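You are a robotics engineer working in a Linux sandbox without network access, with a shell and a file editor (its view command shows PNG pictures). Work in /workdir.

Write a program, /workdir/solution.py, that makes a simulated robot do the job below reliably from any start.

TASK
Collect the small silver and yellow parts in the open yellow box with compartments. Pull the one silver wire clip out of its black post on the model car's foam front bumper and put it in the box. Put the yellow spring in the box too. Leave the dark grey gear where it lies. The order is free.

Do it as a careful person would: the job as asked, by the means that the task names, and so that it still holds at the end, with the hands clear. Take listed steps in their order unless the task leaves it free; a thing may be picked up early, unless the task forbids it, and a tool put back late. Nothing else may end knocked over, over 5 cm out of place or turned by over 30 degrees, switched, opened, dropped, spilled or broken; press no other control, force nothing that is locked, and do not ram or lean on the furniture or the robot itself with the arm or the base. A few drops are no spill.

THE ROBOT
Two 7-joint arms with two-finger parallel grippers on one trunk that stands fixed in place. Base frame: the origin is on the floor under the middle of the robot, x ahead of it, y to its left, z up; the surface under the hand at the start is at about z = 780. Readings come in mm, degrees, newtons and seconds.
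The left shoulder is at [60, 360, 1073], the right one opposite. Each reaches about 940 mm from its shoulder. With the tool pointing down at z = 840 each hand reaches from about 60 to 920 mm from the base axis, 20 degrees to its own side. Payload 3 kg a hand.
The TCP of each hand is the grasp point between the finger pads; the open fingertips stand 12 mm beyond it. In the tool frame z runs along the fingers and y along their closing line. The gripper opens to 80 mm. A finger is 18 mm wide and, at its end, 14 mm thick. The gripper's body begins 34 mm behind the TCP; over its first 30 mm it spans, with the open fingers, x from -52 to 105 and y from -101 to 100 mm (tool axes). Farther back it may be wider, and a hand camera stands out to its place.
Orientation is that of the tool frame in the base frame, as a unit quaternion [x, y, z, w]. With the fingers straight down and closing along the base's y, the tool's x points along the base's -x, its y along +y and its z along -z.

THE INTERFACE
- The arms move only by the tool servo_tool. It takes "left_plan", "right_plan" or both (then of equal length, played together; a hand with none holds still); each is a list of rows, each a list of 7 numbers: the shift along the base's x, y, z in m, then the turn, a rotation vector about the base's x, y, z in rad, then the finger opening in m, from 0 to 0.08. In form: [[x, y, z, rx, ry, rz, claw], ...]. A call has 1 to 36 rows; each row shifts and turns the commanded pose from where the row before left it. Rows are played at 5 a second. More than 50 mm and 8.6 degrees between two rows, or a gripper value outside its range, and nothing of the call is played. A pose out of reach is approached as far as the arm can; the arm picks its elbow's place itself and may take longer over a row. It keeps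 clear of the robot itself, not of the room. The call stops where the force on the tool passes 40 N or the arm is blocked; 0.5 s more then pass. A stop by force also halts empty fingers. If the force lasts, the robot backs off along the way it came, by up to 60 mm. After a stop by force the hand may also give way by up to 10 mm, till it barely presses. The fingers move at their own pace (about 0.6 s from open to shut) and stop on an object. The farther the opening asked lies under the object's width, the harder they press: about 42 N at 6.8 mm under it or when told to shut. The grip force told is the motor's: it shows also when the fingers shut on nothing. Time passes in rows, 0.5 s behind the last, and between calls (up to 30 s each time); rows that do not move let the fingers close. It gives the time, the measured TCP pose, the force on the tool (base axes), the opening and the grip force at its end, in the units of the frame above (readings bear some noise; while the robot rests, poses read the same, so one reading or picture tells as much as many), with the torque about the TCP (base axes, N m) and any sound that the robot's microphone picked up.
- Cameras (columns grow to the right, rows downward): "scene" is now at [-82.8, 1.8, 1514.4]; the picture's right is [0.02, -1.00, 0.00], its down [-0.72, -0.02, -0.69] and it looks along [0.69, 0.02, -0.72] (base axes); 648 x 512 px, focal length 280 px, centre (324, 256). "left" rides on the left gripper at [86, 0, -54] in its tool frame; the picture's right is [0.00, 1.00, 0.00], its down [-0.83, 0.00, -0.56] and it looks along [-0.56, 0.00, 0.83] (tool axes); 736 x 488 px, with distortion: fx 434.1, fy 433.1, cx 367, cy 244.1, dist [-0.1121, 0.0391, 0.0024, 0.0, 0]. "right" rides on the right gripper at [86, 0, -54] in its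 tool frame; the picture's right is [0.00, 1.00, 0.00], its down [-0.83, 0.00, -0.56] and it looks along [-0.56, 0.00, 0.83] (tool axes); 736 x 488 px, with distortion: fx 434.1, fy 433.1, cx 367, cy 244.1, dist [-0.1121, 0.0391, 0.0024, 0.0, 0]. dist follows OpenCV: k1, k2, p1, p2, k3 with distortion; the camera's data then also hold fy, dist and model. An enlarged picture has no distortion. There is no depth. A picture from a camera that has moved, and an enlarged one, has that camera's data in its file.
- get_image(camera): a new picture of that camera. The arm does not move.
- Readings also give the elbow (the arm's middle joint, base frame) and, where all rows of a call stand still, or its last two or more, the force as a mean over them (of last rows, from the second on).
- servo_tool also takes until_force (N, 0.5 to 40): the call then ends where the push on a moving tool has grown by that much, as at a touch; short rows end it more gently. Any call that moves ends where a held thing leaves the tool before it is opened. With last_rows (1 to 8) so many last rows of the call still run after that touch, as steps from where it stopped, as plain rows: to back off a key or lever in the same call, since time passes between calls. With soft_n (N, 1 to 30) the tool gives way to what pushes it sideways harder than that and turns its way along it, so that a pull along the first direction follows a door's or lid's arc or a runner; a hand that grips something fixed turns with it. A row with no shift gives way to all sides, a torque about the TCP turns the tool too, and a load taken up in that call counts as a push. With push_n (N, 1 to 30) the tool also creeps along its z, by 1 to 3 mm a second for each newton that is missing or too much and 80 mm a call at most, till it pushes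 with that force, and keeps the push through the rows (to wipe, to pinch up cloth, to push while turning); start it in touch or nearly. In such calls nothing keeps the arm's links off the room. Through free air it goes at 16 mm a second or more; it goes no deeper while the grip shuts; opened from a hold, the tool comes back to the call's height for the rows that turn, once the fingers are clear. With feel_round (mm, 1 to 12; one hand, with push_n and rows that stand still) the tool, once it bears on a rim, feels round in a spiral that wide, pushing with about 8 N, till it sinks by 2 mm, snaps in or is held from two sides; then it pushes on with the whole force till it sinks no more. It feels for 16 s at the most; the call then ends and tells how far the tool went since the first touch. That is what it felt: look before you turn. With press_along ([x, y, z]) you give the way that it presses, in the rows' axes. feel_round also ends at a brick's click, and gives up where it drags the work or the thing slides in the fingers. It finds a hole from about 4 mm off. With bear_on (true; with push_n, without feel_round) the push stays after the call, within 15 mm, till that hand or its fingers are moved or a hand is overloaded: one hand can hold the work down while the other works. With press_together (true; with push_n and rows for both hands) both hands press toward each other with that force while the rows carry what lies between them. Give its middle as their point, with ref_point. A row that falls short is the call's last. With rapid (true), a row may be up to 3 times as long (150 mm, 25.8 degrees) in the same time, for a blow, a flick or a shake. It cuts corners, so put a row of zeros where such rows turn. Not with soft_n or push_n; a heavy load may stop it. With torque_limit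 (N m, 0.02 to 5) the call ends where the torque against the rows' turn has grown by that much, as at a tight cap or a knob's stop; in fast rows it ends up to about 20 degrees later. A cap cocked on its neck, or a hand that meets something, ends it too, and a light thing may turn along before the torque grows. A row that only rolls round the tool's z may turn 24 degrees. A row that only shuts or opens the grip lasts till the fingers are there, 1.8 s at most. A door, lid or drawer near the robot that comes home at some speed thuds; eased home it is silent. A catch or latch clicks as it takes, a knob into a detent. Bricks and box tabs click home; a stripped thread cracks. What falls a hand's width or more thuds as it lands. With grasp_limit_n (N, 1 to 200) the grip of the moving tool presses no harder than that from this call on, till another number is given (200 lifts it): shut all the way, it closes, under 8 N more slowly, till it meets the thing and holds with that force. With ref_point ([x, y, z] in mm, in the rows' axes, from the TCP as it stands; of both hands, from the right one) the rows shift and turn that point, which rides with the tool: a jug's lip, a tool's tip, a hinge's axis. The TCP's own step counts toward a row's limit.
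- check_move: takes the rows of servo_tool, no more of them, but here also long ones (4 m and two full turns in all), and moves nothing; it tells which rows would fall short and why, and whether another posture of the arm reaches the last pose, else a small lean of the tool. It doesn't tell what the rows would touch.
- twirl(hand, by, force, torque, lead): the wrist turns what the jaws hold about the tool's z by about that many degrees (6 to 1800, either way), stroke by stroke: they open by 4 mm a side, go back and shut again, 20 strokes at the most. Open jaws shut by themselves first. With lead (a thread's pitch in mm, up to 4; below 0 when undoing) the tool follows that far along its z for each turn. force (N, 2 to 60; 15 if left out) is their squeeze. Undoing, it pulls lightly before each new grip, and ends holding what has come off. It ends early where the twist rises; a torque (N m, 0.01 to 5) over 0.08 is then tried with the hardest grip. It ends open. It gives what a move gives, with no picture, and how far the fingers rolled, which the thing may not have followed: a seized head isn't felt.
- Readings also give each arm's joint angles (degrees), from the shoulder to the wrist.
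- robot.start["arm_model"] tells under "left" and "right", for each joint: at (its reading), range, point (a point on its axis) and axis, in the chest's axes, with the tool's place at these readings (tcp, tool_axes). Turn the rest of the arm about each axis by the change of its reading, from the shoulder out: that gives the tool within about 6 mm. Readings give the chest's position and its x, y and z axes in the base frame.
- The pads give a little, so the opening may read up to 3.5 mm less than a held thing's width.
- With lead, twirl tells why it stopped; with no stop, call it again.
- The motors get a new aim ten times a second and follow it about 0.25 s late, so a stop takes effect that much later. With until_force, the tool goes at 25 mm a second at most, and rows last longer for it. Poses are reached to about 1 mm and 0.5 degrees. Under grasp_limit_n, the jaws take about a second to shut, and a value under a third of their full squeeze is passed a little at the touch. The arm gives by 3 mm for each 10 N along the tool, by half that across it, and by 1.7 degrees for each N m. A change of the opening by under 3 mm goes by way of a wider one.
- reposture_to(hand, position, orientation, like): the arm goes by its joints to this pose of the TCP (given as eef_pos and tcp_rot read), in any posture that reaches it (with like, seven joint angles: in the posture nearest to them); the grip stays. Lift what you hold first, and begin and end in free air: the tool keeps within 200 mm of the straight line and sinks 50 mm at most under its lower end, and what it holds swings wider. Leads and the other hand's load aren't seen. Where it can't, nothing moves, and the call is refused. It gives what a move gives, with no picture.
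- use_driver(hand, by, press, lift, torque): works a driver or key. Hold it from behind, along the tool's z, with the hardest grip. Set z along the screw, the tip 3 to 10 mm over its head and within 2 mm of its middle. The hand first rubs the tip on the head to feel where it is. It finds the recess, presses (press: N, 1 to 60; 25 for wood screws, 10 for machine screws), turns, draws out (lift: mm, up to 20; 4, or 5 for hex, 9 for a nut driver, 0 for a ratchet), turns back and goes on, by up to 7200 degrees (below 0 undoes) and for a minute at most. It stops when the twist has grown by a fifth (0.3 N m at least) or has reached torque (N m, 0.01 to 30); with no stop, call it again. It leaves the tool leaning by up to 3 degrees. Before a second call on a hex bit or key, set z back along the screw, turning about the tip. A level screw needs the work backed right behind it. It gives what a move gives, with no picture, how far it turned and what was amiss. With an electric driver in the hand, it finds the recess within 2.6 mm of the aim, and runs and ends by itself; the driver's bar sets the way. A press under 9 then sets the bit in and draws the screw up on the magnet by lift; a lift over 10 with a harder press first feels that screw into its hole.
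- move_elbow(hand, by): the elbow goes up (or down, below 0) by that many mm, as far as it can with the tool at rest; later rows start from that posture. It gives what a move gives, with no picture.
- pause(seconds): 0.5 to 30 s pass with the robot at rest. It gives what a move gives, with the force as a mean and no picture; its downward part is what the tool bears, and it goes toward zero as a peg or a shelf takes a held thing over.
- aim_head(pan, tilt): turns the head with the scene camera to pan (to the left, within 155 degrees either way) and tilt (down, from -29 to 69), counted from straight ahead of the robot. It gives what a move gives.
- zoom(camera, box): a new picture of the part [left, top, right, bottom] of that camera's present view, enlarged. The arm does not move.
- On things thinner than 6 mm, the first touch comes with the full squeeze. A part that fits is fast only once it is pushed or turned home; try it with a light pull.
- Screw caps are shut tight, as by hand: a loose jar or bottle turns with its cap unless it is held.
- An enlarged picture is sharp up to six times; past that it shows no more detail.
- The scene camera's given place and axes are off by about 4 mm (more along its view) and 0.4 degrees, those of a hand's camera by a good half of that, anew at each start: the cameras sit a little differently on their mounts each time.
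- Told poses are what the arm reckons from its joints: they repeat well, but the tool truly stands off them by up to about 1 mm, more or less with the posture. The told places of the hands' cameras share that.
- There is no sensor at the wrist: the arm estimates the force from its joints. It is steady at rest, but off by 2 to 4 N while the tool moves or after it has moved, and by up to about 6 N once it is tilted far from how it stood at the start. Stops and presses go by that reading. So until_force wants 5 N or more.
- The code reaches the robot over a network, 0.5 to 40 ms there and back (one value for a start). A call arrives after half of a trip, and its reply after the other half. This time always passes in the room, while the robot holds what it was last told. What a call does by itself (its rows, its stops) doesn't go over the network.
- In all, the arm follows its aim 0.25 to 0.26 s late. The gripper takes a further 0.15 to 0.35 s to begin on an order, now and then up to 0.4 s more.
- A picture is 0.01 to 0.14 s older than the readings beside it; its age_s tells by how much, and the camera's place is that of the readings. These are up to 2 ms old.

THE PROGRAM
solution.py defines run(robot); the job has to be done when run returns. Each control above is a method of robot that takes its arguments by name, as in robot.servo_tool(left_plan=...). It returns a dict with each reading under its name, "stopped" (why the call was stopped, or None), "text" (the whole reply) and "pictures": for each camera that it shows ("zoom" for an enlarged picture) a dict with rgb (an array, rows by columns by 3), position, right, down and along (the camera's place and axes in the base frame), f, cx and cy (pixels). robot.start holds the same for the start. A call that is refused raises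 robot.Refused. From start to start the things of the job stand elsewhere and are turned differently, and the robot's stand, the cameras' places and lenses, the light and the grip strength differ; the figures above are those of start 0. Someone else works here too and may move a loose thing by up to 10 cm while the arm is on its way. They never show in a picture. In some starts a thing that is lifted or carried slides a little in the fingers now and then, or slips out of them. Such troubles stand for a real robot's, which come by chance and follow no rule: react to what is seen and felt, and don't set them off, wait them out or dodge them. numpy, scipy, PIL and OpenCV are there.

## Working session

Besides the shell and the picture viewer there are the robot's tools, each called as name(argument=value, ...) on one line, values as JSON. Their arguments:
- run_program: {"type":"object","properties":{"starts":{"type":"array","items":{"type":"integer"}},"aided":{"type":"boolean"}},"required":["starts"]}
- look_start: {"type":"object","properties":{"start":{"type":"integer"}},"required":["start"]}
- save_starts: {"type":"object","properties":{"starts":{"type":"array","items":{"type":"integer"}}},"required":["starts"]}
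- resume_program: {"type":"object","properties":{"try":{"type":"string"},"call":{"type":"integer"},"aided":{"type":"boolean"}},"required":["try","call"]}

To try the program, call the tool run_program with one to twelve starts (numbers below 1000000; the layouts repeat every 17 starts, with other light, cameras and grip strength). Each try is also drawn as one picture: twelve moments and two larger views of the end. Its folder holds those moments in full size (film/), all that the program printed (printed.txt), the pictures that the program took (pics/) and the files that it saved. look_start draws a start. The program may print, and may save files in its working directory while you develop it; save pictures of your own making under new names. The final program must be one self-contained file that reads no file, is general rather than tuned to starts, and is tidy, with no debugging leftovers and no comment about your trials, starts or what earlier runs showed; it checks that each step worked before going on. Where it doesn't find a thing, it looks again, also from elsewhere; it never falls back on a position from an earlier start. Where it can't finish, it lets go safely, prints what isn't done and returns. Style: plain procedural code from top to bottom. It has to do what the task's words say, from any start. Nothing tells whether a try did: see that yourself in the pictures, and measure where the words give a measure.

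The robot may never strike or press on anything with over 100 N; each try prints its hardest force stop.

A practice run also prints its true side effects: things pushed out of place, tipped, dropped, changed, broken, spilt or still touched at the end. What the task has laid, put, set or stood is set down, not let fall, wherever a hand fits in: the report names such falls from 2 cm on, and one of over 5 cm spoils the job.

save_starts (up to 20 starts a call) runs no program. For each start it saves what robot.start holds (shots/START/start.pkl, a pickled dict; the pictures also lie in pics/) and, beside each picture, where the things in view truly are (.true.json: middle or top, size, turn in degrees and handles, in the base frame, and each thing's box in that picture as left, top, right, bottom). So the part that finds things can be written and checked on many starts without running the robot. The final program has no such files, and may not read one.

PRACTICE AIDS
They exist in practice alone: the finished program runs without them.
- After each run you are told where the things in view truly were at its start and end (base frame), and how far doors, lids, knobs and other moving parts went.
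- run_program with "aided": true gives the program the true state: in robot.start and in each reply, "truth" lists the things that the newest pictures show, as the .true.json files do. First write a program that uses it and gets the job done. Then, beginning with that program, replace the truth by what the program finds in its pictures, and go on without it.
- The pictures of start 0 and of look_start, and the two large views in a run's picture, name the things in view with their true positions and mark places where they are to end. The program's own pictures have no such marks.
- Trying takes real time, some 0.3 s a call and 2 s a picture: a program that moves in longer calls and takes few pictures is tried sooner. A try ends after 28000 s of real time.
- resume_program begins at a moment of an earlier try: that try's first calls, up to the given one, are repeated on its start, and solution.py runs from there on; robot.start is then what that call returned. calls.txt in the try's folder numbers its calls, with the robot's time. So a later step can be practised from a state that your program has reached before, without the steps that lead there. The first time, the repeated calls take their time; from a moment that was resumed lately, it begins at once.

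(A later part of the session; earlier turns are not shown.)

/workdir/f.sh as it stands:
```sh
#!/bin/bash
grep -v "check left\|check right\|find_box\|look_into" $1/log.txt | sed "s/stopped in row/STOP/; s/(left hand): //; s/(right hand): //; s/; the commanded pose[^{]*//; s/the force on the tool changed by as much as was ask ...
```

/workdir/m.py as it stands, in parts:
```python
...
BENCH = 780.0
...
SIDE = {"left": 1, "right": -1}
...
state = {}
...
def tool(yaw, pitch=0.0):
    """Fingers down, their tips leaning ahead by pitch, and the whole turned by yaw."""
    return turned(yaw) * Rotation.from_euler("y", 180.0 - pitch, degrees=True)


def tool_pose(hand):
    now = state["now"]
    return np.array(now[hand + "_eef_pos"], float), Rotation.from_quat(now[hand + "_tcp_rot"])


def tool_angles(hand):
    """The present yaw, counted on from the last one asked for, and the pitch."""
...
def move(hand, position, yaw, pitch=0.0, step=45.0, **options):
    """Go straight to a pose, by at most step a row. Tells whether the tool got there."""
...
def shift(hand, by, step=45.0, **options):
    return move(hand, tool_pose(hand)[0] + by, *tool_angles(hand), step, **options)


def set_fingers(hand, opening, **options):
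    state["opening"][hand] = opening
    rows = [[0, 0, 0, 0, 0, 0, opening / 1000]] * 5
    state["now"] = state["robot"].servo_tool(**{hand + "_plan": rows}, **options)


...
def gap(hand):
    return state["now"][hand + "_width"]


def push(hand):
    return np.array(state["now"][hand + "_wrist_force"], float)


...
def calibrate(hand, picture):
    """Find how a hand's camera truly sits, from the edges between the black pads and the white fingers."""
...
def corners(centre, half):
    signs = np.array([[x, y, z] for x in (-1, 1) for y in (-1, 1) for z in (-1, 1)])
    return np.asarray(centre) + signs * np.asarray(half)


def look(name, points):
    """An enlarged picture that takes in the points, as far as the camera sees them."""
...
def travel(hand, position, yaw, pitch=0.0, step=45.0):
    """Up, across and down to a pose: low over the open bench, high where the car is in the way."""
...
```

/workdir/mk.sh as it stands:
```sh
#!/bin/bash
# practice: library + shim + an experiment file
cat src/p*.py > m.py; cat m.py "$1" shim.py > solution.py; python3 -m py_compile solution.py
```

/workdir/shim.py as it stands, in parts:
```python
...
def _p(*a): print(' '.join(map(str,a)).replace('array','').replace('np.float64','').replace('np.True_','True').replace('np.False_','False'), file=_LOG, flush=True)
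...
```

```bash
cd /workdir && for sk in 24:3 37:4; do s=${sk%:*}; k=${sk#*:}; echo == $s; n=$(grep -n 'CASE' runs/039_start$s/log.txt | sed -n ${k}p | cut -d: -f1); sed -n "$((n-24)),$((n))p" runs/039_start$s/log.txt | grep -v 'match_clip\|plan_grasp\|check' | sed "s/stopped in row/STOP/; s/(left hand): //; s/; the commanded pose[^{]*//; s/the force on the tool changed by as much as was asked/touch/; s/'//g; s/  */ /g" | cut -c1-220; done; grep -n "passe\|40 N" runs/039_start37/log.txt runs/039_start24/log.txt | cut -c1-300
```

```text
== 24
 look left 307
 look left 309
 clip_on_bench -> {at: ([561.6, 286.9, 780. ]), yaw: (114.0), high_at: (9.0), match: (0.6592364311218262)} 2.6s
#311 t375.9 l n5 [557.3, 298.1, 859.9] F [0.2, -1.7, 1.6] w 22.9 0.0 q7 -55.0 
#312 t376.8 l n2 [556.2, 297.9, 841.4] F [0.3, -0.7, 2.2] w 22.9 0.1 q7 -54.1 
#313 t379.7 l n12 [556.1, 297.5, 796.3] F [0.7, -0.6, 1.6] w 22.9 0.0 q7 -50.7 
#314 t381.9 l n9 [557.2, 297.9, 792.3] F [0.2, -0.9, 1.9] w 22.9 0.0 q7 -50.6 STOP 8 touch
#315 t384.8 l n5 [557.1, 297.9, 792.3] F [0.4, -0.7, 1.0] w 0.4 24.4 q7 -50.2 {body clip: ([562.0, 287.0, 784.0], -155.0, 112, [775.0, 793.0])}
#316 t386.7 l n7 [557.7, 298.0, 875.7] F [0.0, 0.0, -0.1] w 0.4 24.2 q7 -54.7 {body clip: ([563.0, 287.0, 867.0], -155.0, 112, [858.0, 876.0])}
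 look left 318
 clip_on_bench -> None 0.2s
RES [-0.4 -0.1] 0.74 left ((180, 0), 23, , gap, 0.4, dz, (0.3)) True [-137.5 234. 867. ] (-155.0, 112)
#320 t390.7 l n11 [624.6, 167.0, 1011.6] F [0.5, 0.0, 0.9] w 0.4 24.7 q7 3.6 
 look left 322
#323 t395.5 l n16 [493.3, 81.8, 875.2] F [0.1, -1.0, 0.6] w 0.4 24.7 q7 -48.9 
#324 t396.6 l n3 [493.5, 81.1, 822.6] F [-0.9, -0.8, 3.8] w 0.4 24.6 q7 -44.4 STOP 3 the force on the tool passed its limit at 40 N (the readings are from after the stop)
#325 t398.4 l n5 [493.5, 81.1, 822.6] F [0.1, -0.8, 0.4] w 20.4 0.1 q7 -44.4 
#326 t399.4 l n2 [493.1, 81.6, 874.6] F [-0.6, 1.7, 1.7] w 20.4 0.0 q7 -48.3 
#328 t403.2 l n16 [625.0, 167.8, 990.7] F [-1.1, -0.3, 2.1] w 20.4 0.0 q7 3.1 
 look left 330
CASE laid [-205.5 17. 814. ] (-179.0, 112) offcar 198
== 37
 look left 270
 look left 272
 clip_on_bench -> {at: ([588.8, 186. , 780. ]), yaw: (174.0), high_at: (9.0), match: (0.5301676094532013)} 3.2s
#274 t362.8 l n5 [577.5, 187.0, 860.4] F [0.3, 0.2, 1.1] w 23.0 0.1 q7 16.1 
#275 t363.7 l n2 [576.3, 186.6, 841.3] F [0.6, 0.0, 0.6] w 23.0 0.0 q7 16.0 
#276 t366.6 l n12 [577.0, 188.2, 796.0] F [0.3, -0.1, 0.2] w 23.0 0.1 q7 16.8 
#277 t368.5 l n9 [577.3, 187.4, 792.5] F [-0.6, 0.2, 0.3] w 23.0 0.0 q7 17.5 STOP 7 touch
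#278 t371.6 l n5 [577.2, 187.8, 792.6] F [-0.3, -0.2, 0.1] w 0.0 31.3 q7 17.5 {body clip: ([588.0, 186.0, 784.0], -99.0, 107, [775.0, 793.0])}
#279 t373.6 l n7 [576.7, 187.7, 874.6] F [0.5, -0.5, -0.3] w 0.0 31.9 q7 15.4 {body clip: ([588.0, 186.0, 866.0], -100.0, 106, [857.0, 875.0])}
 look left 281
 clip_on_bench -> None 0.2s
RES [ 0. -1.2] 0.94 left ((180, 0), 23, , gap, 0.0, dz, (0.6)) True [-162.5 132.2 866. ] (-100.0, 106)
#283 t376.7 l n6 [674.1, 171.5, 1011.2] F [1.0, 0.8, 0.8] w 0.0 30.4 q7 2.5 
 look left 285
#286 t381.3 l n15 [655.4, 97.8, 990.4] F [1.0, 0.1, -0.7] w 0.0 29.9 q7 -55.7 
#287 t382.8 l n7 [655.8, 99.0, 888.7] F [-0.2, 0.8, 1.8] w 0.0 30.3 q7 -52.9 STOP 6 the force on the tool passed its limit at 40 N (the readings are from after the stop)
#288 t384.6 l n5 [655.7, 98.8, 889.2] F [-0.4, 0.2, 1.1] w 20.0 0.1 q7 -53.0 [heard: thud] 
#290 t386.1 l n4 [655.5, 98.4, 990.0] F [1.2, 0.0, 0.0] w 20.0 0.1 q7 -55.3 
#291 t389.6 l n15 [674.7, 171.4, 990.3] F [-0.3, -1.4, 0.1] w 20.0 0.1 q7 2.5 
 look left 293
CASE laid [-36.5 32.2 784. ] (38.0, 81) offcar 28
runs/039_start37/log.txt:170:#175 t235.0 l n7 [663.5, 132.8, 882.9] F [-1.0, 1.3, 1.8] w 0.2 16.0 q7 -70.9 stopped in row 6 (left hand): the force on the tool passed its limit at 40 N (the readings are from after the stop); the commanded pose is now the measured one  {'front left body pad': ([841.0,
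runs/039_start37/log.txt:278:#287 t382.8 l n7 [655.8, 99.0, 888.7] F [-0.2, 0.8, 1.8] w 0.0 30.3 q7 -52.9 stopped in row 6 (left hand): the force on the tool passed its limit at 40 N (the readings are from after the stop); the commanded pose is now the measured one  
runs/039_start24/log.txt:318:#324 t396.6 l n3 [493.5, 81.1, 822.6] F [-0.9, -0.8, 3.8] w 0.4 24.6 q7 -44.4 stopped in row 3 (left hand): the force on the tool passed its limit at 40 N (the readings are from after the stop); the commanded pose is now the measured one  
```

```bash
cd /workdir && ls -t *.py | head -60 | tr '\n' ' '; echo; ls runs | sed 's/_.*//' | uniq -c | awk '{printf "%s:%s ",$2,$1}'; echo; grep -l "stuck\|stick" *.py *.md *.txt 2>/dev/null; sed -n 90,108p runs/039_start30/calls.txt | cut -c1-200
```

```text
solution.py m.py e_edge.py t_mat2.py t_mat.py e_wall.py t22.py t21.py t20.py t19.py t18.py e_rec.py e_stick.py st.py e_unstick.py e_stick2.py shim.py e_drag.py t15.py t14.py t17.py t16.py mkset.py t13.py t12.py dev.py t11.py t10.py e_geo.py t9.py t8.py t7.py lying.py t3.py t6.py t5.py e_sq.py e_drop.py t4.py t2.py e_shape.py slide.py lk.py t1.py exp5.py cal_dev.py exp4.py exp3.py exp2.py tri.py mont.py exp1.py lib0.py 
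002:1 003:1 004:1 005:1 006:1 007:3 008:3 009:8 010:1 011:1 012:4 013:1 014:1 015:5 016:1 017:1 018:3 019:3 020:12 021:1 022:1 023:6 024:1 025:1 026:1 027:4 028:1 029:1 030:1 031:3 032:3 033:3 034:4 035:4 036:12 037:4 038:3 039:6 
e_stick.py
e_stick2.py
90 101.2 s check_move
91 104.0 s servo_tool
92 105.4 s servo_tool
93 109.1 s servo_tool
94 110.9 s servo_tool
95 113.4 s servo_tool
96 115.1 s servo_tool
97 116.1 s pause
98 116.1 s zoom
99 116.3 s check_move
100 119.9 s servo_tool
101 120.9 s pause
102 120.9 s zoom
103 123.0 s servo_tool
104 124.1 s servo_tool
105 126.0 s servo_tool
106 127.2 s servo_tool
107 127.2 s check_move
108 129.3 s servo_tool
```

```bash
cd /workdir && cat lk.py; ls runs/039_start30/*.pkl | head -30 | tr '\n' ' '; python3 lk.py runs/039_start30 3 480 89 98 102 110
```

```text
import sys,dev
L=dev.looks(sys.argv[1]); ks=[int(a) for a in sys.argv[4:]] or list(L)
dev.sheet([L[k]['rgb'] for k in ks],int(sys.argv[2]),'v/a.png',int(sys.argv[3]),[f"{k} {L[k]['name']}" for k in ks])
runs/039_start30/look005.pkl runs/039_start30/look006.pkl runs/039_start30/look010.pkl runs/039_start30/look013.pkl runs/039_start30/look017.pkl runs/039_start30/look020.pkl runs/039_start30/look023.pkl runs/039_start30/look036.pkl runs/039_start30/look041.pkl runs/039_start30/look043.pkl runs/039_start30/look049.pkl runs/039_start30/look067.pkl runs/039_start30/look069.pkl runs/039_start30/look074.pkl runs/039_start30/look079.pkl runs/039_start30/look081.pkl runs/039_start30/look087.pkl runs/039_start30/look089.pkl runs/039_start30/look098.pkl runs/039_start30/look102.pkl runs/039_start30/look110.pkl runs/039_start30/look114.pkl runs/039_start30/look118.pkl runs/039_start30/look122.pkl runs/039_start30/look127.pkl runs/039_start30/look131.pkl runs/039_start30/look137.pkl runs/039_start30/look143.pkl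 runs/039_start30/look149.pkl runs/039_start30/look153.pkl 
```

View /workdir/v/a.png

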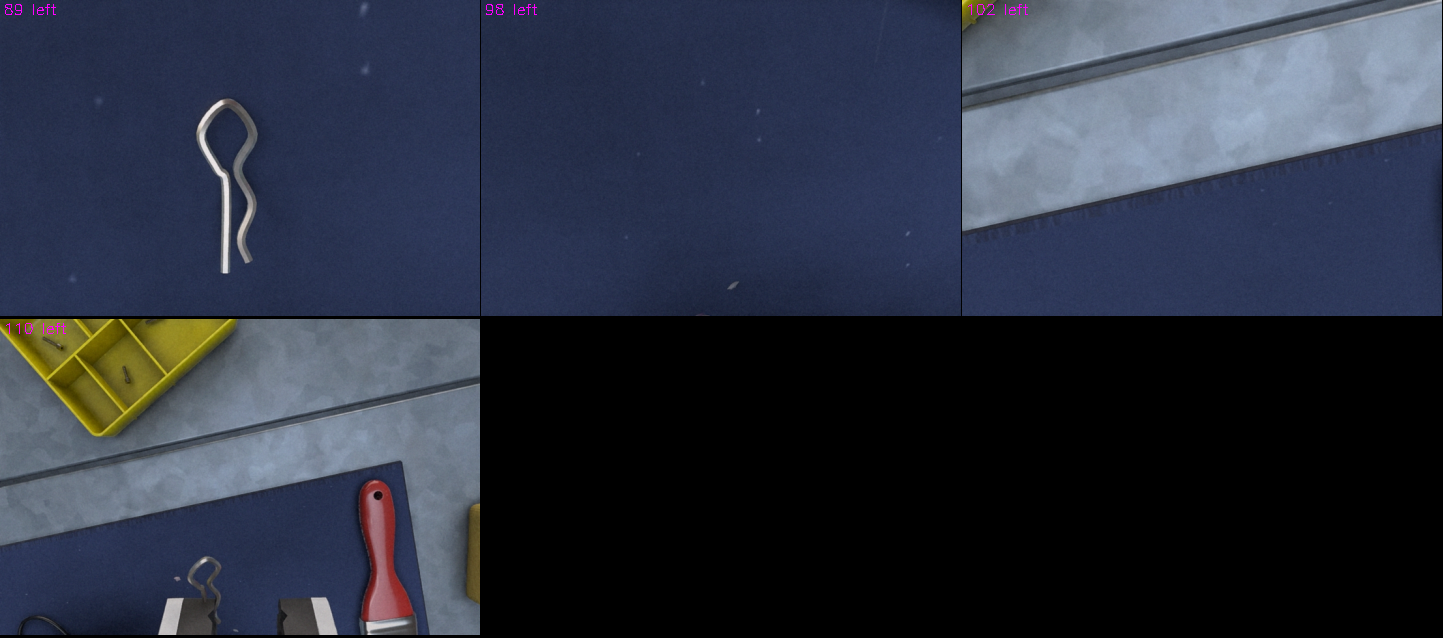

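```bash
cd /workdir && cat e_unstick.py; echo ------; cat e_stick.py; echo -----; cat e_stick2.py; for r in runs/029* runs/030* runs/031* runs/032* runs/033*; do echo $r; grep -h 'CASE\|RES\|TRY' $r/log.txt | cut -c1-150 | head -8; done
```

```text
def true_of(name): return np.array(_T[name][0])
def run(robot):
    state.update(robot=robot, now=robot.start, mount={}, mount_error={}, yaw={'left':0.,'right':0.}, opening={'left':23.,'right':80.}, car=None, box=None, pan=None, working='left', holder=None)
    h='left'; state['yaw'][h]=tool_angles(h)[0]
    robot.get_image(camera='left')
    def rep(w):
        p,r=tool_pose(h); c=true_of('body clip'); _p('RES',w,'gap',gap(h),'local',r.inv().apply(c-p),_T['body clip'][1:3]); return c[2]<800
    set_fingers(h,23); rep('start'); robot.zoom(camera='left',box=[260,340,480,488])
    for lim in (15,15,15,200,200,200):
        set_fingers(h,0,grasp_limit_n=lim); rep(f'shut{lim}'); set_fingers(h,23)
        if rep('open'): return
    robot.zoom(camera='left',box=[260,340,480,488])
    p=tool_pose(h)[0]; yaw=tool_angles(h)[0]
    for pitch in (0,30,-30,50,-50):
        move(h,np.r_[p[:2],815],yaw,pitch); move(h,np.r_[p[:2],785],yaw,pitch,3,until_force=6); rep(f'down{pitch}'); rise(h,830)
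        robot.get_image(camera='left')
        if rep('up'): return
------
def true_of(name): return np.array(_T[name][0])
MODES=[(0,12,0,'direct'),(0,15,0,'direct'),(0,12,0,'soft')]
def rows_to(h, ops, **o):
    state['opening'][h]=ops[-1]
    state['now']=state['robot'].servo_tool(**{h+'_plan':[[0,0,0,0,0,0,float(w)/1000] for w in ops]},**o)
def run(robot):
    get_ready(robot); state["car"] = search_scene(find_car); state['box']=search_scene(find_box)
    h='left'; clip_from_post(); hub=state['car']['hub']
    if not holds(h,CLIP): _p('RES slipped early'); return
    G=[np.array([x,y,780.]) for x in range(400,int(hub[0])-170,10) for y in range(-60,330,10)]
    home=max(G,key=lambda p:min(off_box(p)-30,np.linalg.norm(p[:2]-hub[:2]-[-180,-214])-40,hub[0]-102-p[0],110))
    travel(h,home+20*UP,0); set_fingers(h,20); rise(h,850)
    rng=np.random.default_rng(int(home[1]+hub[0]))
    for k in range(60):
        press,ga,target,style=MODES[k%len(MODES)]
        c=true_of('body clip'); yaw,tilt=_T['body clip'][1:3]; c[2]=780
        if c[0]>hub[0]-125 or off_box(c)<35: _p('RES out',c); return
        if tilt<95: ga-=3
        axis=yaw+(90 if tilt<95 else -90); yaw=(axis+100)%180-100
        at=c+turned(axis).apply([ga,0,0])+12*UP+np.r_[rng.normal(0,.5,2),0]
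        if gap(h)<20: set_fingers(h,23)
        move(h,at+30*UP,yaw); move(h,at+4*UP,yaw,0,8); move(h,at-4*UP,yaw,0,1,until_force=5)
        if press: shift(h,-press*UP,1)
        z=tool_pose(h)[0][2]; f=push(h)[2]
        if style=='ramp': rows_to(h,list(np.linspace(14,0,16))+[0]*4,grasp_limit_n=10)
        else: set_fingers(h,target,grasp_limit_n=5 if style=='soft' else 10)
        g=gap(h),state['now']['left_grasp_force']; st=state['now']['stopped']
        rise(h,840,20); up=true_of('body clip')[2]>815; up2=False; g2=None
        p=home+np.r_[rng.uniform(-15,15,2),0]; y2=rng.uniform(-60,40)
        if up:
            move(h,np.r_[p[:2],840],y2); up2=true_of('body clip')[2]>815; g2=gap(h); move(h,np.r_[p[:2],rng.choice([797,812])],y2,0,12); set_fingers(h,23); rise(h,830,20)
        else: set_fingers(h,23)
        stuck=true_of('body clip')[2]>812
        _p('RES',press,ga,target,style,'tilt',tilt,'z',round(z-at[2],1),f,g,g2,'up',up,up2,'STUCK'*int(stuck),(st or '')[28:60])
        if stuck:
            for n in range(3):
                set_fingers(h,0,grasp_limit_n=200); gg=gap(h); set_fingers(h,23); p,r=tool_pose(h); c=true_of('body clip')
                _p('UNS',n,gg,r.inv().apply(c-p))
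                if c[2]<800: break
            else: return
-----
def true_of(name): return np.array(_T[name][0])
MODES=[(0,-8,6,'ramp'),(1.5,-8,6,'ramp'),(3,-8,6,'ramp'),(1.5,-8,6,'direct'),(1.5,-3,6,'ramp'),(0,8,3,'ramp'),(1.5,8,3,'ramp')]
def rows_to(h, ops, **o):
    state['opening'][h]=ops[-1]
    state['now']=state['robot'].servo_tool(**{h+'_plan':[[0,0,0,0,0,0,float(w)/1000] for w in ops]},**o)
def run(robot):
    get_ready(robot); state["car"] = search_scene(find_car); state['box']=search_scene(find_box)
    h='left'; clip_from_post(); hub=state['car']['hub']
    if not holds(h,CLIP): _p('RES slipped early'); return
    G=[np.array([x,y,780.]) for x in range(400,int(hub[0])-170,10) for y in range(-60,330,10)]
    home=max(G,key=lambda p:min(off_box(p)-30,np.linalg.norm(p[:2]-hub[:2]-[-180,-214])-40,hub[0]-102-p[0],110))
    travel(h,home+20*UP,0); set_fingers(h,20); rise(h,850)
    rng=np.random.default_rng(int(home[1]+hub[0]))
    for k in range(42):
        press,ga,target,style=MODES[k%len(MODES)]
        c=true_of('body clip'); yaw,tilt=_T['body clip'][1:3]; c[2]=780
        if c[0]>hub[0]-125 or off_box(c)<35: _p('RES out',c); return
        axis=yaw+(90 if tilt<95 else -90); yaw=(axis+100)%180-100
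        at=c+turned(axis).apply([ga,0,0])+12*UP+np.r_[rng.normal(0,.5,2),0]
        if gap(h)<20: set_fingers(h,23)
        move(h,at+30*UP,yaw); move(h,at+4*UP,yaw,0,8); move(h,at-4*UP,yaw,0,1,until_force=5)
        if press: shift(h,-press*UP,1)
        z=tool_pose(h)[0][2]; f=push(h)[2]
        if style=='ramp': rows_to(h,list(np.linspace(16,target,14))+[target]*3,grasp_limit_n=10)
        else: set_fingers(h,target,grasp_limit_n=6)
        g=gap(h),state['now']['left_grasp_force']; st=state['now']['stopped']
        rise(h,840,20); up=true_of('body clip')[2]>815; up2=False; g2=None
        p=home+np.r_[rng.uniform(-15,15,2),0]; y2=rng.uniform(-60,40)
        if up:
            move(h,np.r_[p[:2],840],y2); up2=true_of('body clip')[2]>815; g2=gap(h); move(h,np.r_[p[:2],rng.choice([797,812])],y2,0,12); set_fingers(h,23); rise(h,830,20)
        else: set_fingers(h,23)
        stuck=true_of('body clip')[2]>812
        _p('RES',press,ga,target,style,'tilt',tilt,'z',round(z-at[2],1),f,g,g2,'up',up,up2,'STUCK'*int(stuck),(st or '')[28:60])
        if stuck: return
runs/029_start18
RES start gap 23.2 local [  53.1 -107.6   57. ] (-52.0, 112)
RES shut15 gap 0.0 local [  53.1 -107.6   57. ] (-52.0, 112)
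RES open gap 23.0 local [  53.1 -107.6   57. ] (-52.0, 112)
runs/030_start3
RES start gap 23.0 local [-4.6 10.6 12.6] (-84.0, 84)
RES shut15 gap 0.4 local [-5.5 -0.2 13. ] (-71.0, 81)
RES open gap 22.6 local [-5.4 10.6 13.4] (-78.0, 82)
RES shut15 gap 0.4 local [-5.7 -0.8 14.3] (-62.0, 80)
RES open gap 23.4 local [-5.3 10.6 13.4] (-71.0, 82)
RES shut15 gap 0.8 local [-5.3 -0.  14.8] (-59.0, 80)
RES open gap 22.6 local [-5.4 10.6 13.4] (-68.0, 81)
RES shut200 gap 0.4 local [-5.7 -0.8 14.3] (-54.0, 79)
runs/031_start3
RES 0 -8 6 ramp tilt 81 z 0.1 0.1 (9.0, 10.2) 9.0 up True True  
RES 0 -8 6.5 slow tilt 81 z 0.2 1.5 (7.0, 0.6) None up False False  
RES 0 -8 6 steps tilt 112 z 0.2 1.4 (6.2, 0.1) None up False False  
RES 0 -3 6.5 slow tilt 112 z 0.0 1.4 (8.2, 0.1) None up False False  ): the force on the tool passed 
RES -0.7 -8 6.5 slow tilt 112 z 1.6 -0.7 (5.9, 0.2) 5.9 up True True STUCK 
runs/031_start5
RES 0 -8 6 ramp tilt 81 z 0.5 0.7 (6.6, 0.0) None up False False  
RES 0 -8 6.5 slow tilt 112 z 0.5 0.8 (8.8, 11.2) 8.8 up True True  
RES 0 -8 6 steps tilt 112 z 0.6 0.4 (11.2, 0.0) None up False False  
RES 0 -3 6.5 slow tilt 112 z 0.6 0.0 (7.6, 0.0) None up False False  
RES -0.7 -8 6.5 slow tilt 112 z 1.3 0.2 (8.0, 0.1) None up False False  
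RES 0 -8 6.5 direct tilt 112 z 0.4 -0.1 (5.6, 0.0) 5.6 up True True STUCK 
runs/031_start9
RES 0 -8 6 ramp tilt 81 z 0.4 0.3 (10.6, 0.0) None up False False  
RES 0 -8 6.5 slow tilt 112 z 0.2 0.7 (7.2, 0.0) None up False False  
RES 0 -8 6 steps tilt 112 z 0.2 -1.0 (5.4, 0.0) None up False False  
RES 0 -3 6.5 slow tilt 112 z 0.1 0.0 (7.4, 0.0) None up False False  
RES -0.7 -8 6.5 slow tilt 112 z 1.1 -0.8 (7.0, 0.0) None up False False  
RES 0 -8 6.5 direct tilt 112 z 0.3 0.1 (6.0, 0.1) None up False False  
RES 0 -8 6 ramp tilt 112 z 0.1 0.3 (7.0, 0.1) None up False False  
RES 0 -8 6.5 slow tilt 112 z 0.3 0.4 (8.4, 0.1) None up False False  
runs/032_start3
RES 0 8 0 direct tilt 81 z 0.4 0.7 (0.8, 16.3) 0.8 up True True  
RES 0 8 0 ramp tilt 81 z 0.2 0.3 (0.8, 14.5) 0.8 up True True  
RES 0 12 0 direct tilt 81 z 0.2 0.1 (0.4, 16.3) 0.4 up True True  
RES 0 12 0 ramp tilt 81 z 0.3 0.4 (1.2, 0.0) None up False False  ): the held thing left the tool;
RES 0 8 0 direct tilt 81 z 0.2 1.4 (0.4, 13.5) 0.4 up True True  
RES 0 8 0 ramp tilt 112 z 0.3 1.2 (0.8, 31.0) 0.8 up True True  
RES 0 12 0 direct tilt 112 z 0.3 0.2 (0.8, 18.7) 0.8 up True True  
RES 0 12 0 ramp tilt 112 z 0.2 0.9 (0.4, 22.0) 0.4 up True True  
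runs/032_start5
RES 0 8 0 direct tilt 81 z 0.5 1.1 (0.6, 15.2) 0.6 up True True  
RES 0 8 0 ramp tilt 112 z 0.5 -0.5 (0.2, 35.9) 0.2 up True True  
RES 0 12 0 direct tilt 112 z 0.6 -0.3 (0.6, 13.6) 0.6 up True True  
RES 0 12 0 ramp tilt 112 z 0.4 -0.4 (0.2, 35.9) 0.2 up True True  ): the held thing left the tool;
RES 0 8 0 direct tilt 112 z 0.6 0.5 (0.8, 13.1) 0.8 up True True  
RES 0 8 0 ramp tilt 112 z 0.5 0.6 (1.2, 8.3) 1.2 up True True  
RES 0 12 0 direct tilt 112 z 0.4 -0.9 (0.6, 15.5) 0.6 up True True  
RES 0 12 0 ramp tilt 112 z 0.7 -0.1 (0.2, 36.4) 0.2 up True True  
runs/032_start9
RES 0 8 0 direct tilt 81 z -0.3 0.0 (0.2, 11.1) 0.4 up True True  
RES 0 8 0 ramp tilt 81 z 0.0 -0.3 (0.2, 23.7) 0.2 up True True  
RES 0 12 0 direct tilt 81 z 0.1 -1.3 (0.6, 8.5) 0.6 up True True  
RES 0 12 0 ramp tilt 81 z 0.1 0.7 (0.0, 23.0) 0.0 up True True  
RES 0 8 0 direct tilt 112 z 0.0 -1.7 (0.8, 11.8) 0.8 up True True  
RES 0 8 0 ramp tilt 112 z 0.1 -1.6 (0.2, 22.8) 0.2 up True True  
RES 0 12 0 direct tilt 112 z 0.1 1.0 (0.8, 9.0) 0.8 up True True  
RES 0 12 0 ramp tilt 112 z 0.1 -1.0 (0.6, 13.8) 0.6 up True True  
runs/033_start3
RES 0 9 0 direct tilt 81 z 0.2 1.3 (0.4, 14.6) 0.4 up True True  
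RES 0 12 0 direct tilt 81 z 0.1 2.1 (0.4, 9.4) 0.4 up True True  
RES 0 9 0 soft tilt 81 z 0.3 1.2 (0.4, 19.6) 0.4 up True True  
RES 0 9 0 direct tilt 81 z 0.2 -1.6 (0.8, 8.6) 0.8 up True True  
RES 0 12 0 direct tilt 81 z 0.2 1.1 (0.4, 17.9) 0.4 up True True  
RES 0 9 0 soft tilt 81 z 0.3 1.3 (0.0, 31.3) 0.0 up True True  
RES 0 9 0 direct tilt 81 z 0.5 0.1 (0.4, 13.6) 0.4 up True True  
RES 0 15 0 direct tilt 112 z 0.1 0.1 (0.4, 31.0) 0.4 up True True  
runs/033_start5
RES 0 9 0 direct tilt 81 z 0.6 1.8 (0.0, 13.9) 0.2 up True True  
RES 0 15 0 direct tilt 112 z 0.6 2.3 (4.0, 1.8) None up False False  : the force on the tool passed i
RES 0 12 0 soft tilt 112 z 0.5 0.7 (0.6, 16.6) 0.6 up True True  
RES 0 12 0 direct tilt 112 z 0.4 0.8 (0.4, 21.6) 0.4 up True True  
RES 0 12 0 direct tilt 81 z 0.4 0.4 (0.2, 22.5) 0.2 up True True  
RES 0 9 0 soft tilt 81 z 0.5 1.4 (0.2, 12.2) 0.2 up True True  
RES 0 9 0 direct tilt 81 z 0.6 0.2 (0.8, 10.9) 0.8 up True True  
RES 0 12 0 direct tilt 81 z 0.5 0.9 (0.0, 16.9) 0.0 up True True  
runs/033_start9
RES 0 9 0 direct tilt 81 z 0.2 0.7 (0.2, 10.9) 0.4 up True True  
RES 0 15 0 direct tilt 112 z -0.2 -0.9 (0.2, 12.4) 0.4 up True True  
RES 0 9 0 soft tilt 81 z 0.1 0.4 (0.8, 7.2) 0.8 up True True  
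RES 0 9 0 direct tilt 81 z 0.0 -1.2 (0.6, 11.6) 0.6 up True True STUCK 
```

```bash
cd /workdir && grep -h RES runs/030_start3/log.txt | cut -c1-120; grep -c STUCK runs/03[23]*/log.txt; grep -c "up True" runs/03[23]*/log.txt; grep -h -A3 STUCK runs/03[23]*/log.txt | grep 'STUCK\|UNS' | cut -c1-130
```

```text
RES start gap 23.0 local [-4.6 10.6 12.6] (-84.0, 84)
RES shut15 gap 0.4 local [-5.5 -0.2 13. ] (-71.0, 81)
RES open gap 22.6 local [-5.4 10.6 13.4] (-78.0, 82)
RES shut15 gap 0.4 local [-5.7 -0.8 14.3] (-62.0, 80)
RES open gap 23.4 local [-5.3 10.6 13.4] (-71.0, 82)
RES shut15 gap 0.8 local [-5.3 -0.  14.8] (-59.0, 80)
RES open gap 22.6 local [-5.4 10.6 13.4] (-68.0, 81)
RES shut200 gap 0.4 local [-5.7 -0.8 14.3] (-54.0, 79)
RES open gap 23.4 local [-6.  10.6 14. ] (-65.0, 81)
RES shut200 gap 0.4 local [-5.8 -0.7 14.4] (-51.0, 79)
RES open gap 23.4 local [-6.2 10.6 14. ] (-61.0, 80)
RES shut200 gap 0.8 local [-5.7 -0.8 14.3] (-48.0, 79)
RES open gap 22.6 local [-6.1 10.7 14.1] (-58.0, 80)
RES down0 gap 22.6 local [-6.2 10.8 14.7] (-40.0, 39)
RES up gap 22.6 local [-6.3 10.9 14.3] (-41.0, 38)
RES down30 gap 22.6 local [-5.9 10.5 15.2] (-38.0, 23)
RES up gap 22.6 local [-6.5 10.3 15. ] (-38.0, 23)
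RES down-30 gap 22.6 local [-5.4  7.  11.6] (-71.0, 78)
RES up gap 22.6 local [-4.9  7.4 11.3] (-72.0, 78)
RES down50 gap 22.6 local [-2.7  9.2 11.7] (-67.0, 32)
RES up gap 22.6 local [-2.1  9.2 12.5] (-68.0, 32)
RES down-50 gap 22.6 local [-1.   8.6 10.3] (-112.0, 106)
RES up gap 22.6 local [-1.5  7.2 11. ] (-113.0, 101)
runs/032_start3/log.txt:1
runs/032_start5/log.txt:1
runs/032_start9/log.txt:1
runs/033_start3/log.txt:1
runs/033_start5/log.txt:1
runs/033_start9/log.txt:1
runs/032_start3/log.txt:21
runs/032_start5/log.txt:9
runs/032_start9/log.txt:22
runs/033_start3/log.txt:22
runs/033_start5/log.txt:27
runs/033_start9/log.txt:4
RES 0 8 0 ramp tilt 112 z 0.2 -0.3 (3.9, 11.5) 3.9 up True True STUCK 
UNS 0 0.0 [ -8.  -11.4   7.3]
RES 0 8 0 direct tilt 112 z 0.5 -1.2 (0.6, 12.6) 0.6 up True True STUCK 
UNS 0 0.0 [ 8.4 -9.5  7.5]
RES 0 8 0 ramp tilt 112 z 0.0 -1.1 (0.4, 23.0) 0.4 up True True STUCK ): the held thing left the tool;
UNS 0 0.4 [-8.  10.7  7. ]
RES 0 12 0 direct tilt 112 z 0.0 1.7 (0.0, 16.5) 0.0 up True True STUCK 
UNS 0 0.0 [-10.6  14.5   8. ]
RES 0 12 0 direct tilt 112 z 0.6 0.7 (0.0, 17.4) 0.0 up True True STUCK 
UNS 0 0.0 [ 10.8 -13.3   8.9]
RES 0 9 0 direct tilt 81 z 0.0 -1.2 (0.6, 11.6) 0.6 up True True STUCK 
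UNS 0 0.4 [-8.2 -9.8 11.2]
```

```bash
cd /workdir && cat > e_hand.py <<'E'
def true_of(name): return np.array(_T[name][0])
def rep(w):
    c=true_of('body clip')
    _p('RES',w,*[(h[0],'gap',gap(h),'F',push(h),tool_pose(h)[1].inv().apply(c-tool_pose(h)[0])) for h in SIDE],c,_T['body clip'][1:3])
def clip_from_finger(holder, loop_side):
    hand = "right" if holder == "left" else "left"
    yaw = 60.0 * SIDE[holder]
    held = (yaw - 180 * SIDE[holder], 45.0) if loop_side < 0 else (yaw, -45.0)
    place = np.array([440.0, 0.0, BENCH + 160])
    grasp = place + tool(*held).apply([24 * loop_side, 0, 10])
    back = tool(yaw, 45).apply([0, 0, -50])
    set_fingers(holder, 6)
    set_fingers(hand, 30)
    _p('RES go', travel(holder, place, *held), travel(hand, grasp + back, yaw, 45))
    look(hand, corners(place, 40)); look(holder, corners(place, 40)); rep('before')
    _p('RES in', move(hand, grasp, yaw, 45, 5, until_force=5)); look(hand, corners(place, 40)); rep('in')
    set_fingers(hand, 0, grasp_limit_n=SQ); rep('shut')
    for k in range(4):
        shift(hand, back / 8, 3); rep('pull')
    shift(hand, back / 2, 10); look(hand, corners(tool_pose(hand)[0], 40)); rep('out')
    return hand
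SQ=15
def run(robot):
    state.update(robot=robot, now=robot.start, mount={}, mount_error={}, yaw={'left':0.,'right':0.}, opening={'left':robot.start['left_width'],'right':80.}, car=None, box=None, pan=None, working='left', holder=None, nudges=0)
    for h in SIDE:
        state['yaw'][h]=tool_angles(h)[0]; calibrate(h, robot.get_image(camera=h)['pictures'][h]); state['mount_error'][h]=np.zeros(3)
    rep('start'); p,r=tool_pose('left'); side=np.sign(r.inv().apply(true_of('body clip')-p)[0])
    clip_from_finger('left', side)
E
./mk.sh e_hand.py; for r in runs/032_start5 runs/033_start5 runs/033_start3 runs/032_start3 runs/032_start9 runs/033_start9; do echo $r; grep -B1 STUCK $r/log.txt | cut -c1-150; done
```

```text
runs/032_start5
#113 t188.2 l n3 [404.5, 160.2, 829.5] F [-1.0, 0.1, -1.2] w 22.6 0.1 q7 63.3   {'body clip': ([401.0, 148.0, 822.0], 91.0, 104, [813.0, 830.0])}
RES 0 8 0 direct tilt 112 z 0.5 -1.2 (0.6, 12.6) 0.6 up True True STUCK 
runs/033_start5
#281 t464.1 l n2 [410.2, 172.1, 829.2] F [-0.4, -0.2, -1.0] w 23.0 0.0 q7 64.7   {'body clip': ([408.0, 155.0, 821.0], 119.0, 107, [811.0, 830.0])}
RES 0 12 0 direct tilt 112 z 0.6 0.7 (0.0, 17.4) 0.0 up True True STUCK 
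runs/033_start3
#231 t392.4 l n2 [399.8, 134.0, 829.8] F [1.4, -0.8, -1.3] w 23.0 0.1 q7 11.8   {'body clip': ([416.0, 141.0, 822.0], -118.0, 106, [813.0, 831.0])}
RES 0 12 0 direct tilt 112 z 0.0 1.7 (0.0, 16.5) 0.0 up True True STUCK 
runs/032_start3
#228 t423.7 l n3 [393.8, 138.8, 830.3] F [0.4, -0.8, 0.0] w 22.6 0.0 q7 14.1   {'body clip': ([395.0, 129.0, 824.0], -100.0, 98, [816.0, 832.0])}
RES 0 8 0 ramp tilt 112 z 0.2 -0.3 (3.9, 11.5) 3.9 up True True STUCK 
runs/032_start9
#231 t429.6 l n2 [408.0, 29.9, 830.0] F [-1.6, 0.1, -3.0] w 23.6 0.0 q7 75.6   {'body clip': ([410.0, 44.0, 823.0], -80.0, 99, [815.0, 831.0])}
RES 0 8 0 ramp tilt 112 z 0.0 -1.1 (0.4, 23.0) 0.4 up True True STUCK ): the held thing left the tool;
runs/033_start9
#69 t106.9 l n2 [399.0, 23.8, 830.2] F [-1.2, -0.4, -1.4] w 22.6 0.0 q7 19.0   {'body clip': ([399.0, 11.0, 819.0], 71.0, 81, [813.0, 825.0])}
RES 0 9 0 direct tilt 81 z 0.0 -1.2 (0.6, 11.6) 0.6 up True True STUCK 
```

resume_program(try="039_start30", call=106, aided=true)

```text
start 30: the program ran to its end; ended at 162 s after 24 calls; force stops 0; side effects: clip is still touched; picture: runs/040_start30/film.png
truly, at the start (base frame, mm): front left body pad middle [840.0, 137.0, 922.0], turned to -0.0 degrees (shut -12.0, open 12.0); body clip middle [836.0, 137.0, 912.0], turned -90.0 degrees; parts tray middle [488.0, 160.0, 795.0], turned 118.0 degrees; shock spring middle [570.0, -160.0, 802.0], turned -90.0 degrees; socket screw middle [468.0, 213.0, 786.0], turned 134.0 degrees; socket screw middle [486.0, 186.0, 786.0], turned -81.0 degrees; socket screw middle [421.0, 180.0, 786.0], turned 123.0 degrees; rear left wheel nut middle [750.0, -276.0, 880.0], turned -90.0 degrees; rear left wheel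 hub middle [761.0, -276.0, 880.0], turned to 0.0 degrees (shut 0.0, open 360.0); rear left body pad middle [800.0, -334.0, 955.0], turned to -0.0 degrees (shut -12.0, open 12.0); socket screw middle [444.0, 129.0, 786.0], turned -60.0 degrees; socket screw middle [527.0, 149.0, 786.0], turned -176.0 degrees; rear left wheel middle [772.0, -276.0, 880.0], turned -90.0 degrees; rear left tyre warmer middle [771.0, -276.0, 879.0], turned -90.0 degrees; front left wheel nut middle [750.0, 54.0, 880.0], turned -90.0 degrees; black battery plug middle [838.0, -104.0, 888.0], turned -90.0 degrees
truly, at the end (base frame, mm): front left body pad middle [840.0, 137.0, 922.0], turned to -1.3 degrees (shut -12.0, open 12.0); body clip middle [435.0, -12.0, 942.0], turned -118.0 degrees; parts tray middle [488.0, 160.0, 795.0], turned 118.0 degrees; socket screw middle [487.0, 92.0, 786.0], turned -131.0 degrees; front left wheel nut middle [750.0, 54.0, 880.0], turned -90.0 degrees; front left wheel hub middle [762.0, 54.0, 880.0], turned to -0.0 degrees (shut 0.0, open 360.0); front left wheel middle [772.0, 54.0, 880.0], turned -90.0 degrees; front left tyre warmer middle [771.0, 54.0, 879.0], turned -90.0 degrees; front left steering knuckle middle [782.0, 54.0, 882.0], turned to 0.0 degrees (shut -18.0, open 18.0); leaf crumb middle [721.0, 150.0, 784.0], turned -112.0 degrees; motor fan rotor middle [829.0, -50.0, 876.0], turned to 0.0 degrees (shut 0.0, open 360.0); rear left wheel middle [772.0, -276.0, 880.0], turned -90.0 degrees; rear left tyre warmer middle [771.0, -276.0, 879.0], turned -90.0 degrees; left battery strap middle [853.0, -165.0, 881.0], turned to -0.0 degrees (shut 0.0, open 100.0)
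truly, parts that move: front left body pad turns from -12 (shut) to 12 (open) degrees: -0 at the start, -1.3 to -0 on the way, -1.3 at the end; rear left wheel hub turns from 0 (shut) to 360 (open) degrees: 0 at the start, 0 to 0 on the way, 0 at the end; rear left body pad turns from -12 (shut) to 12 (open) degrees: -0 at the start, -0 to -0 on the way, -0 at the end; front left wheel hub turns from 0 (shut) to 360 (open) degrees: -0 at the start, -0 to -0 on the way, -0 at the end; motor fan rotor turns from 0 (shut) to 360 (open) degrees: 0 at the start, 0 to 0 on the way, 0 at the end; front left steering knuckle turns from -18 (shut) to 18 (open) degrees: 0 at the start, 0 to 0 on the way, 0 at the end; middle body pad turns from -4 (shut) to 44 (open) degrees: -0 at the start, -0 to -0 on the way, -0 at the end; car power button slides from 0 (shut) to 2 (open) mm: -0 at the start, -0 to -0 on the way, -0 at the end
```

```bash
cd /workdir && ./f.sh runs/040_start30 0 50 230; python3 lk.py runs/040_start30 4 370
```

```text
RES start (l, gap, 20.1, F, ([ 0.4, -3.1, -1.8]), ([ 12.9, -12.4, 8.5])) (r, gap, 80.1, F, ([-0.8, -0.9, -1.2]), ([-256.8, 783.6, 214. ])) [640. 223. 867.] (47.0, 102)
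#3 t130.8 l n5 [657.8, 224.3, 875.5] F [-2.0, -1.0, 0.1] w 6.0 0.0 q7 -24.0 {body clip: ([645.0, 228.0, 867.0], 47.0, 102, [859.0, 876.0])}
#4 t132.7 r n5 [380.0, -560.0, 1079.5] F [-1.7, -0.5, -0.6] w 30.3 0.1 q7 -18.4 
#5 t134.0 l n4 [657.7, 224.1, 990.1] F [-0.2, -1.2, -0.6] w 6.0 0.1 q7 -25.1 {body clip: ([645.0, 228.0, 982.0], 47.0, 102, [973.0, 991.0])}
#6 t138.9 l n22 [439.7, 0.7, 989.5] F [-1.3, -0.8, -1.6] w 6.0 0.0 q7 56.5 {body clip: ([437.0, -14.0, 993.0], 166.0, 57, [979.0, 1006.0]), pinion gear: ([510.0, -260.0, 787.0], -90.0, 0, [780.0, 795.0])}
#7 t139.8 l n2 [439.5, 0.1, 939.9] F [-2.2, -1.2, -1.9] w 6.0 0.0 q7 51.2 {body clip: ([437.0, -14.0, 943.0], 166.0, 57, [930.0, 956.0])}
#8 t144.0 r n18 [410.8, -50.9, 990.0] F [-1.6, 2.3, -1.4] w 30.3 0.0 q7 -17.2 
#9 t144.8 r n1 [410.2, -52.4, 985.2] F [-1.2, 2.1, 1.1] w 30.3 0.0 q7 -17.4 
RES go True True
 look right 11
 look left 13
RES before (l, gap, 6.0, F, ([-4. , 0.4, -1.5]), ([11.9, -4.5, 7.3])) (r, gap, 30.3, F, ([-0.1, 2.1, 0.2]), ([-2.9, -3.9, 62.9])) [437. -14. 943.] (166.0, 57)
#14 t149.6 r n11 [428.0, -20.2, 949.8] F [-1.1, 1.3, 1.2] w 30.3 0.1 q7 -22.0 
RES in True
 look right 16
RES in (l, gap, 6.0, F, ([-2.7, -0.7, -1.7]), ([11.9, -4.6, 7.3])) (r, gap, 30.3, F, ([-1.5, 2. , 0.7]), ([-2.4, -4.8, 11.8])) [437. -14. 943.] (166.0, 57)
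#17 t153.3 r n5 [428.0, -20.2, 950.0] F [-1.1, 0.1, -0.8] w 7.8 24.4 q7 -22.1 {body clip: ([434.0, -12.0, 943.0], 154.0, 57, [929.0, 956.0])}
RES shut (l, gap, 6.0, F, ([-2.8, 0.1, -1.9]), ([11.7, -1.1, 7.1])) (r, gap, 7.8, F, ([-1.1, 0.1, -0.8]), ([-2.2, -1.2, 12.1])) [434. -12. 943.] (154.0, 57)
#18 t154.6 r n4 [428.1, -23.9, 953.7] F [5.0, 3.2, -5.8] w 5.3 16.0 q7 -21.4 {body clip: ([433.0, -14.0, 945.0], -153.0, 47, [930.0, 961.0])}
RES pull (l, gap, 5.3, F, ([-7.9, -2.2, 2.4]), ([12. , -2.5, 6.9])) (r, gap, 5.3, F, ([ 5. , 3.2, -5.8]), ([-1.6, 0.8, 13.9])) [433. -14. 945.] (-153.0, 47)
#19 t156.7 r n4 [422.5, -28.4, 959.3] F [-2.2, 1.4, 1.3] w 0.0 26.3 q7 -20.0 STOP 4 the held thing left the tool{body clip: ([436.0, -12.0, 942.0], -118.0, 51, [927.0, 956.0])}
RES pull (l, gap, 6.0, F, ([-1. , 1. , -0.7]), ([12.2, -2.2, 8. ])) (r, gap, 0.0, F, ([-2.2, 1.4, 1.3]), ([-2.5, -3.8, 27. ])) [436. -12. 942.] (-118.0, 51)
#20 t158.0 r n4 [420.5, -32.5, 963.9] F [-1.4, 0.7, -1.7] w 0.0 26.3 q7 -19.0 {body clip: ([435.0, -12.0, 942.0], -118.0, 51, [927.0, 956.0])}
RES pull (l, gap, 6.0, F, ([-2.9, 0.5, -1. ]), ([12.5, -1.5, 8.2])) (r, gap, 0.0, F, ([-1.4, 0.7, -1.7]), ([-2.1, -2.6, 33.1])) [435. -12. 942.] (-118.0, 51)
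#21 t159.3 r n4 [417.9, -36.3, 968.0] F [0.3, 1.8, -1.9] w 0.0 26.6 q7 -18.4 
RES pull (l, gap, 6.0, F, ([-2.9, 1.3, -0.4]), ([12.5, -1.5, 8.2])) (r, gap, 0.0, F, ([ 0.3, 1.8, -1.9]), ([-2.3, -2.8, 39.3])) [435. -12. 942.] (-118.0, 51)
#22 t160.6 r n4 [410.0, -51.9, 985.8] F [-0.4, 1.2, -1.4] w 0.0 26.1 q7 -17.3 
 look right 24
RES out (l, gap, 6.0, F, ([-3.1, -0.9, -0.4]), ([12.5, -1.5, 8.2])) (r, gap, 0.0, F, ([-0.3, 1.6, -1.8]), ([-1.6, -1.9, 64.2])) [435. -12. 942.] (-118.0, 51)
END {front left body pad: ([840.0, 137.0, 922.0], None, None, None), body clip: ([435.0, -12.0, 942.0], -118.0, 51, [927.0, 956.0]), parts tray: ([488.0, 160.0, 795.0], 118.0, 0, [780.0, 811.0]), shock spring: ([570.0, -160.0, 802
```

View /workdir/v/a.png

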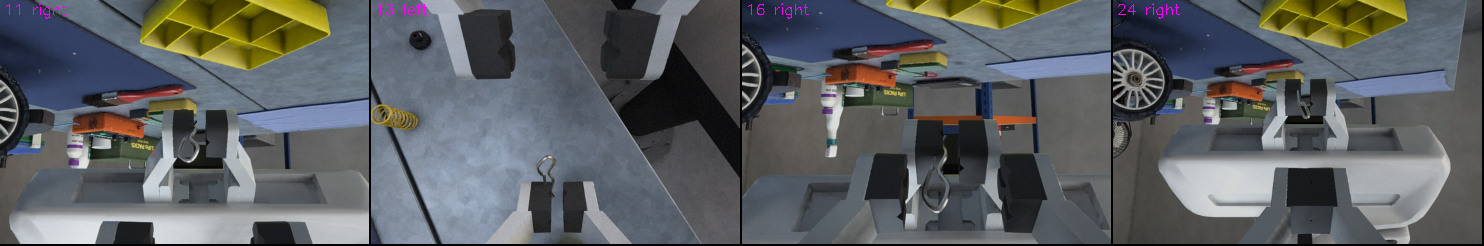

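```bash
cd /workdir && python3 - <<'E'
s=open('e_hand.py').read()
s=s.replace('''    for k in range(4):
        shift(hand, back / 8, 3); rep('pull')
''','''    for w in (12, 18, 26, 40):
        set_fingers(holder, w); rep('pry')
    for k in range(2):
        shift(hand, back / 4, 3); rep('pull')
''').replace('SQ=15','SQ=40')
open('e_hand.py','w').write(s)
E
./mk.sh e_hand.py
```

```text
(no output)
```

resume_program(try="039_start30", call=106, aided=true)

```text
start 30: the program ran to its end; ended at 171 s after 26 calls; force stops 0; side effects: clip is still touched; picture: runs/041_start30/film.png
truly, at the start (base frame, mm): front left body pad middle [840.0, 137.0, 922.0], turned to -0.0 degrees (shut -12.0, open 12.0); body clip middle [836.0, 137.0, 912.0], turned -90.0 degrees; parts tray middle [488.0, 160.0, 795.0], turned 118.0 degrees; shock spring middle [570.0, -160.0, 802.0], turned -90.0 degrees; socket screw middle [468.0, 213.0, 786.0], turned 134.0 degrees; socket screw middle [486.0, 186.0, 786.0], turned -81.0 degrees; socket screw middle [421.0, 180.0, 786.0], turned 123.0 degrees; rear left wheel nut middle [750.0, -276.0, 880.0], turned -90.0 degrees; rear left wheel hub middle [761.0, -276.0, 880.0], turned to 0.0 degrees (shut 0.0, open 360.0); rear left body pad middle [800.0, -334.0, 955.0], turned to -0.0 degrees (shut -12.0, open 12.0); socket screw middle [444.0, 129.0, 786.0], turned -60.0 degrees; socket screw middle [527.0, 149.0, 786.0], turned -176.0 degrees; rear left wheel middle [772.0, -276.0, 880.0], turned -90.0 degrees; rear left tyre warmer middle [771.0, -276.0, 879.0], turned -90.0 degrees; front left wheel nut middle [750.0, 54.0, 880.0], turned -90.0 degrees; black battery plug middle [838.0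, -104.0, 888.0], turned -90.0 degrees
truly, at the end (base frame, mm): front left body pad middle [840.0, 137.0, 922.0], turned to -1.3 degrees (shut -12.0, open 12.0); body clip middle [413.0, -40.0, 973.0], turned -120.0 degrees; parts tray middle [488.0, 160.0, 795.0], turned 118.0 degrees; socket screw middle [487.0, 92.0, 786.0], turned -131.0 degrees; front left wheel nut middle [750.0, 54.0, 880.0], turned -90.0 degrees; front left wheel hub middle [762.0, 54.0, 880.0], turned to -0.0 degrees (shut 0.0, open 360.0); front left wheel middle [772.0, 54.0, 880.0], turned -90.0 degrees; front left tyre warmer middle [771.0, 54.0, 879.0], turned -90.0 degrees; leaf crumb middle [721.0, 150.0, 784.0], turned -112.0 degrees; front left steering knuckle middle [782.0, 54.0, 882.0], turned to 0.0 degrees (shut -18.0, open 18.0); motor fan rotor middle [829.0, -50.0, 876.0], turned to 0.0 degrees (shut 0.0, open 360.0); rear left wheel middle [772.0, -276.0, 880.0], turned -90.0 degrees; rear left tyre warmer middle [771.0, -276.0, 879.0], turned -90.0 degrees
truly, parts that move: front left body pad turns from -12 (shut) to 12 (open) degrees: -0 at the start, -1.3 to -0 on the way, -1.3 at the end; rear left wheel hub turns from 0 (shut) to 360 (open) degrees: 0 at the start, 0 to 0 on the way, 0 at the end; rear left body pad turns from -12 (shut) to 12 (open) degrees: -0 at the start, -0 to -0 on the way, -0 at the end; motor fan rotor turns from 0 (shut) to 360 (open) degrees: 0 at the start, 0 to 0 on the way, 0 at the end; left battery strap turns from 0 (shut) to 100 (open) degrees: -0 at the start, -0 to -0 on the way, -0 at the end; front left wheel hub turns from 0 (shut) to 360 (open) degrees: -0 at the start, -0 to -0 on the way, -0 at the end; front left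 steering knuckle turns from -18 (shut) to 18 (open) degrees: 0 at the start, 0 to 0 on the way, 0 at the end
```

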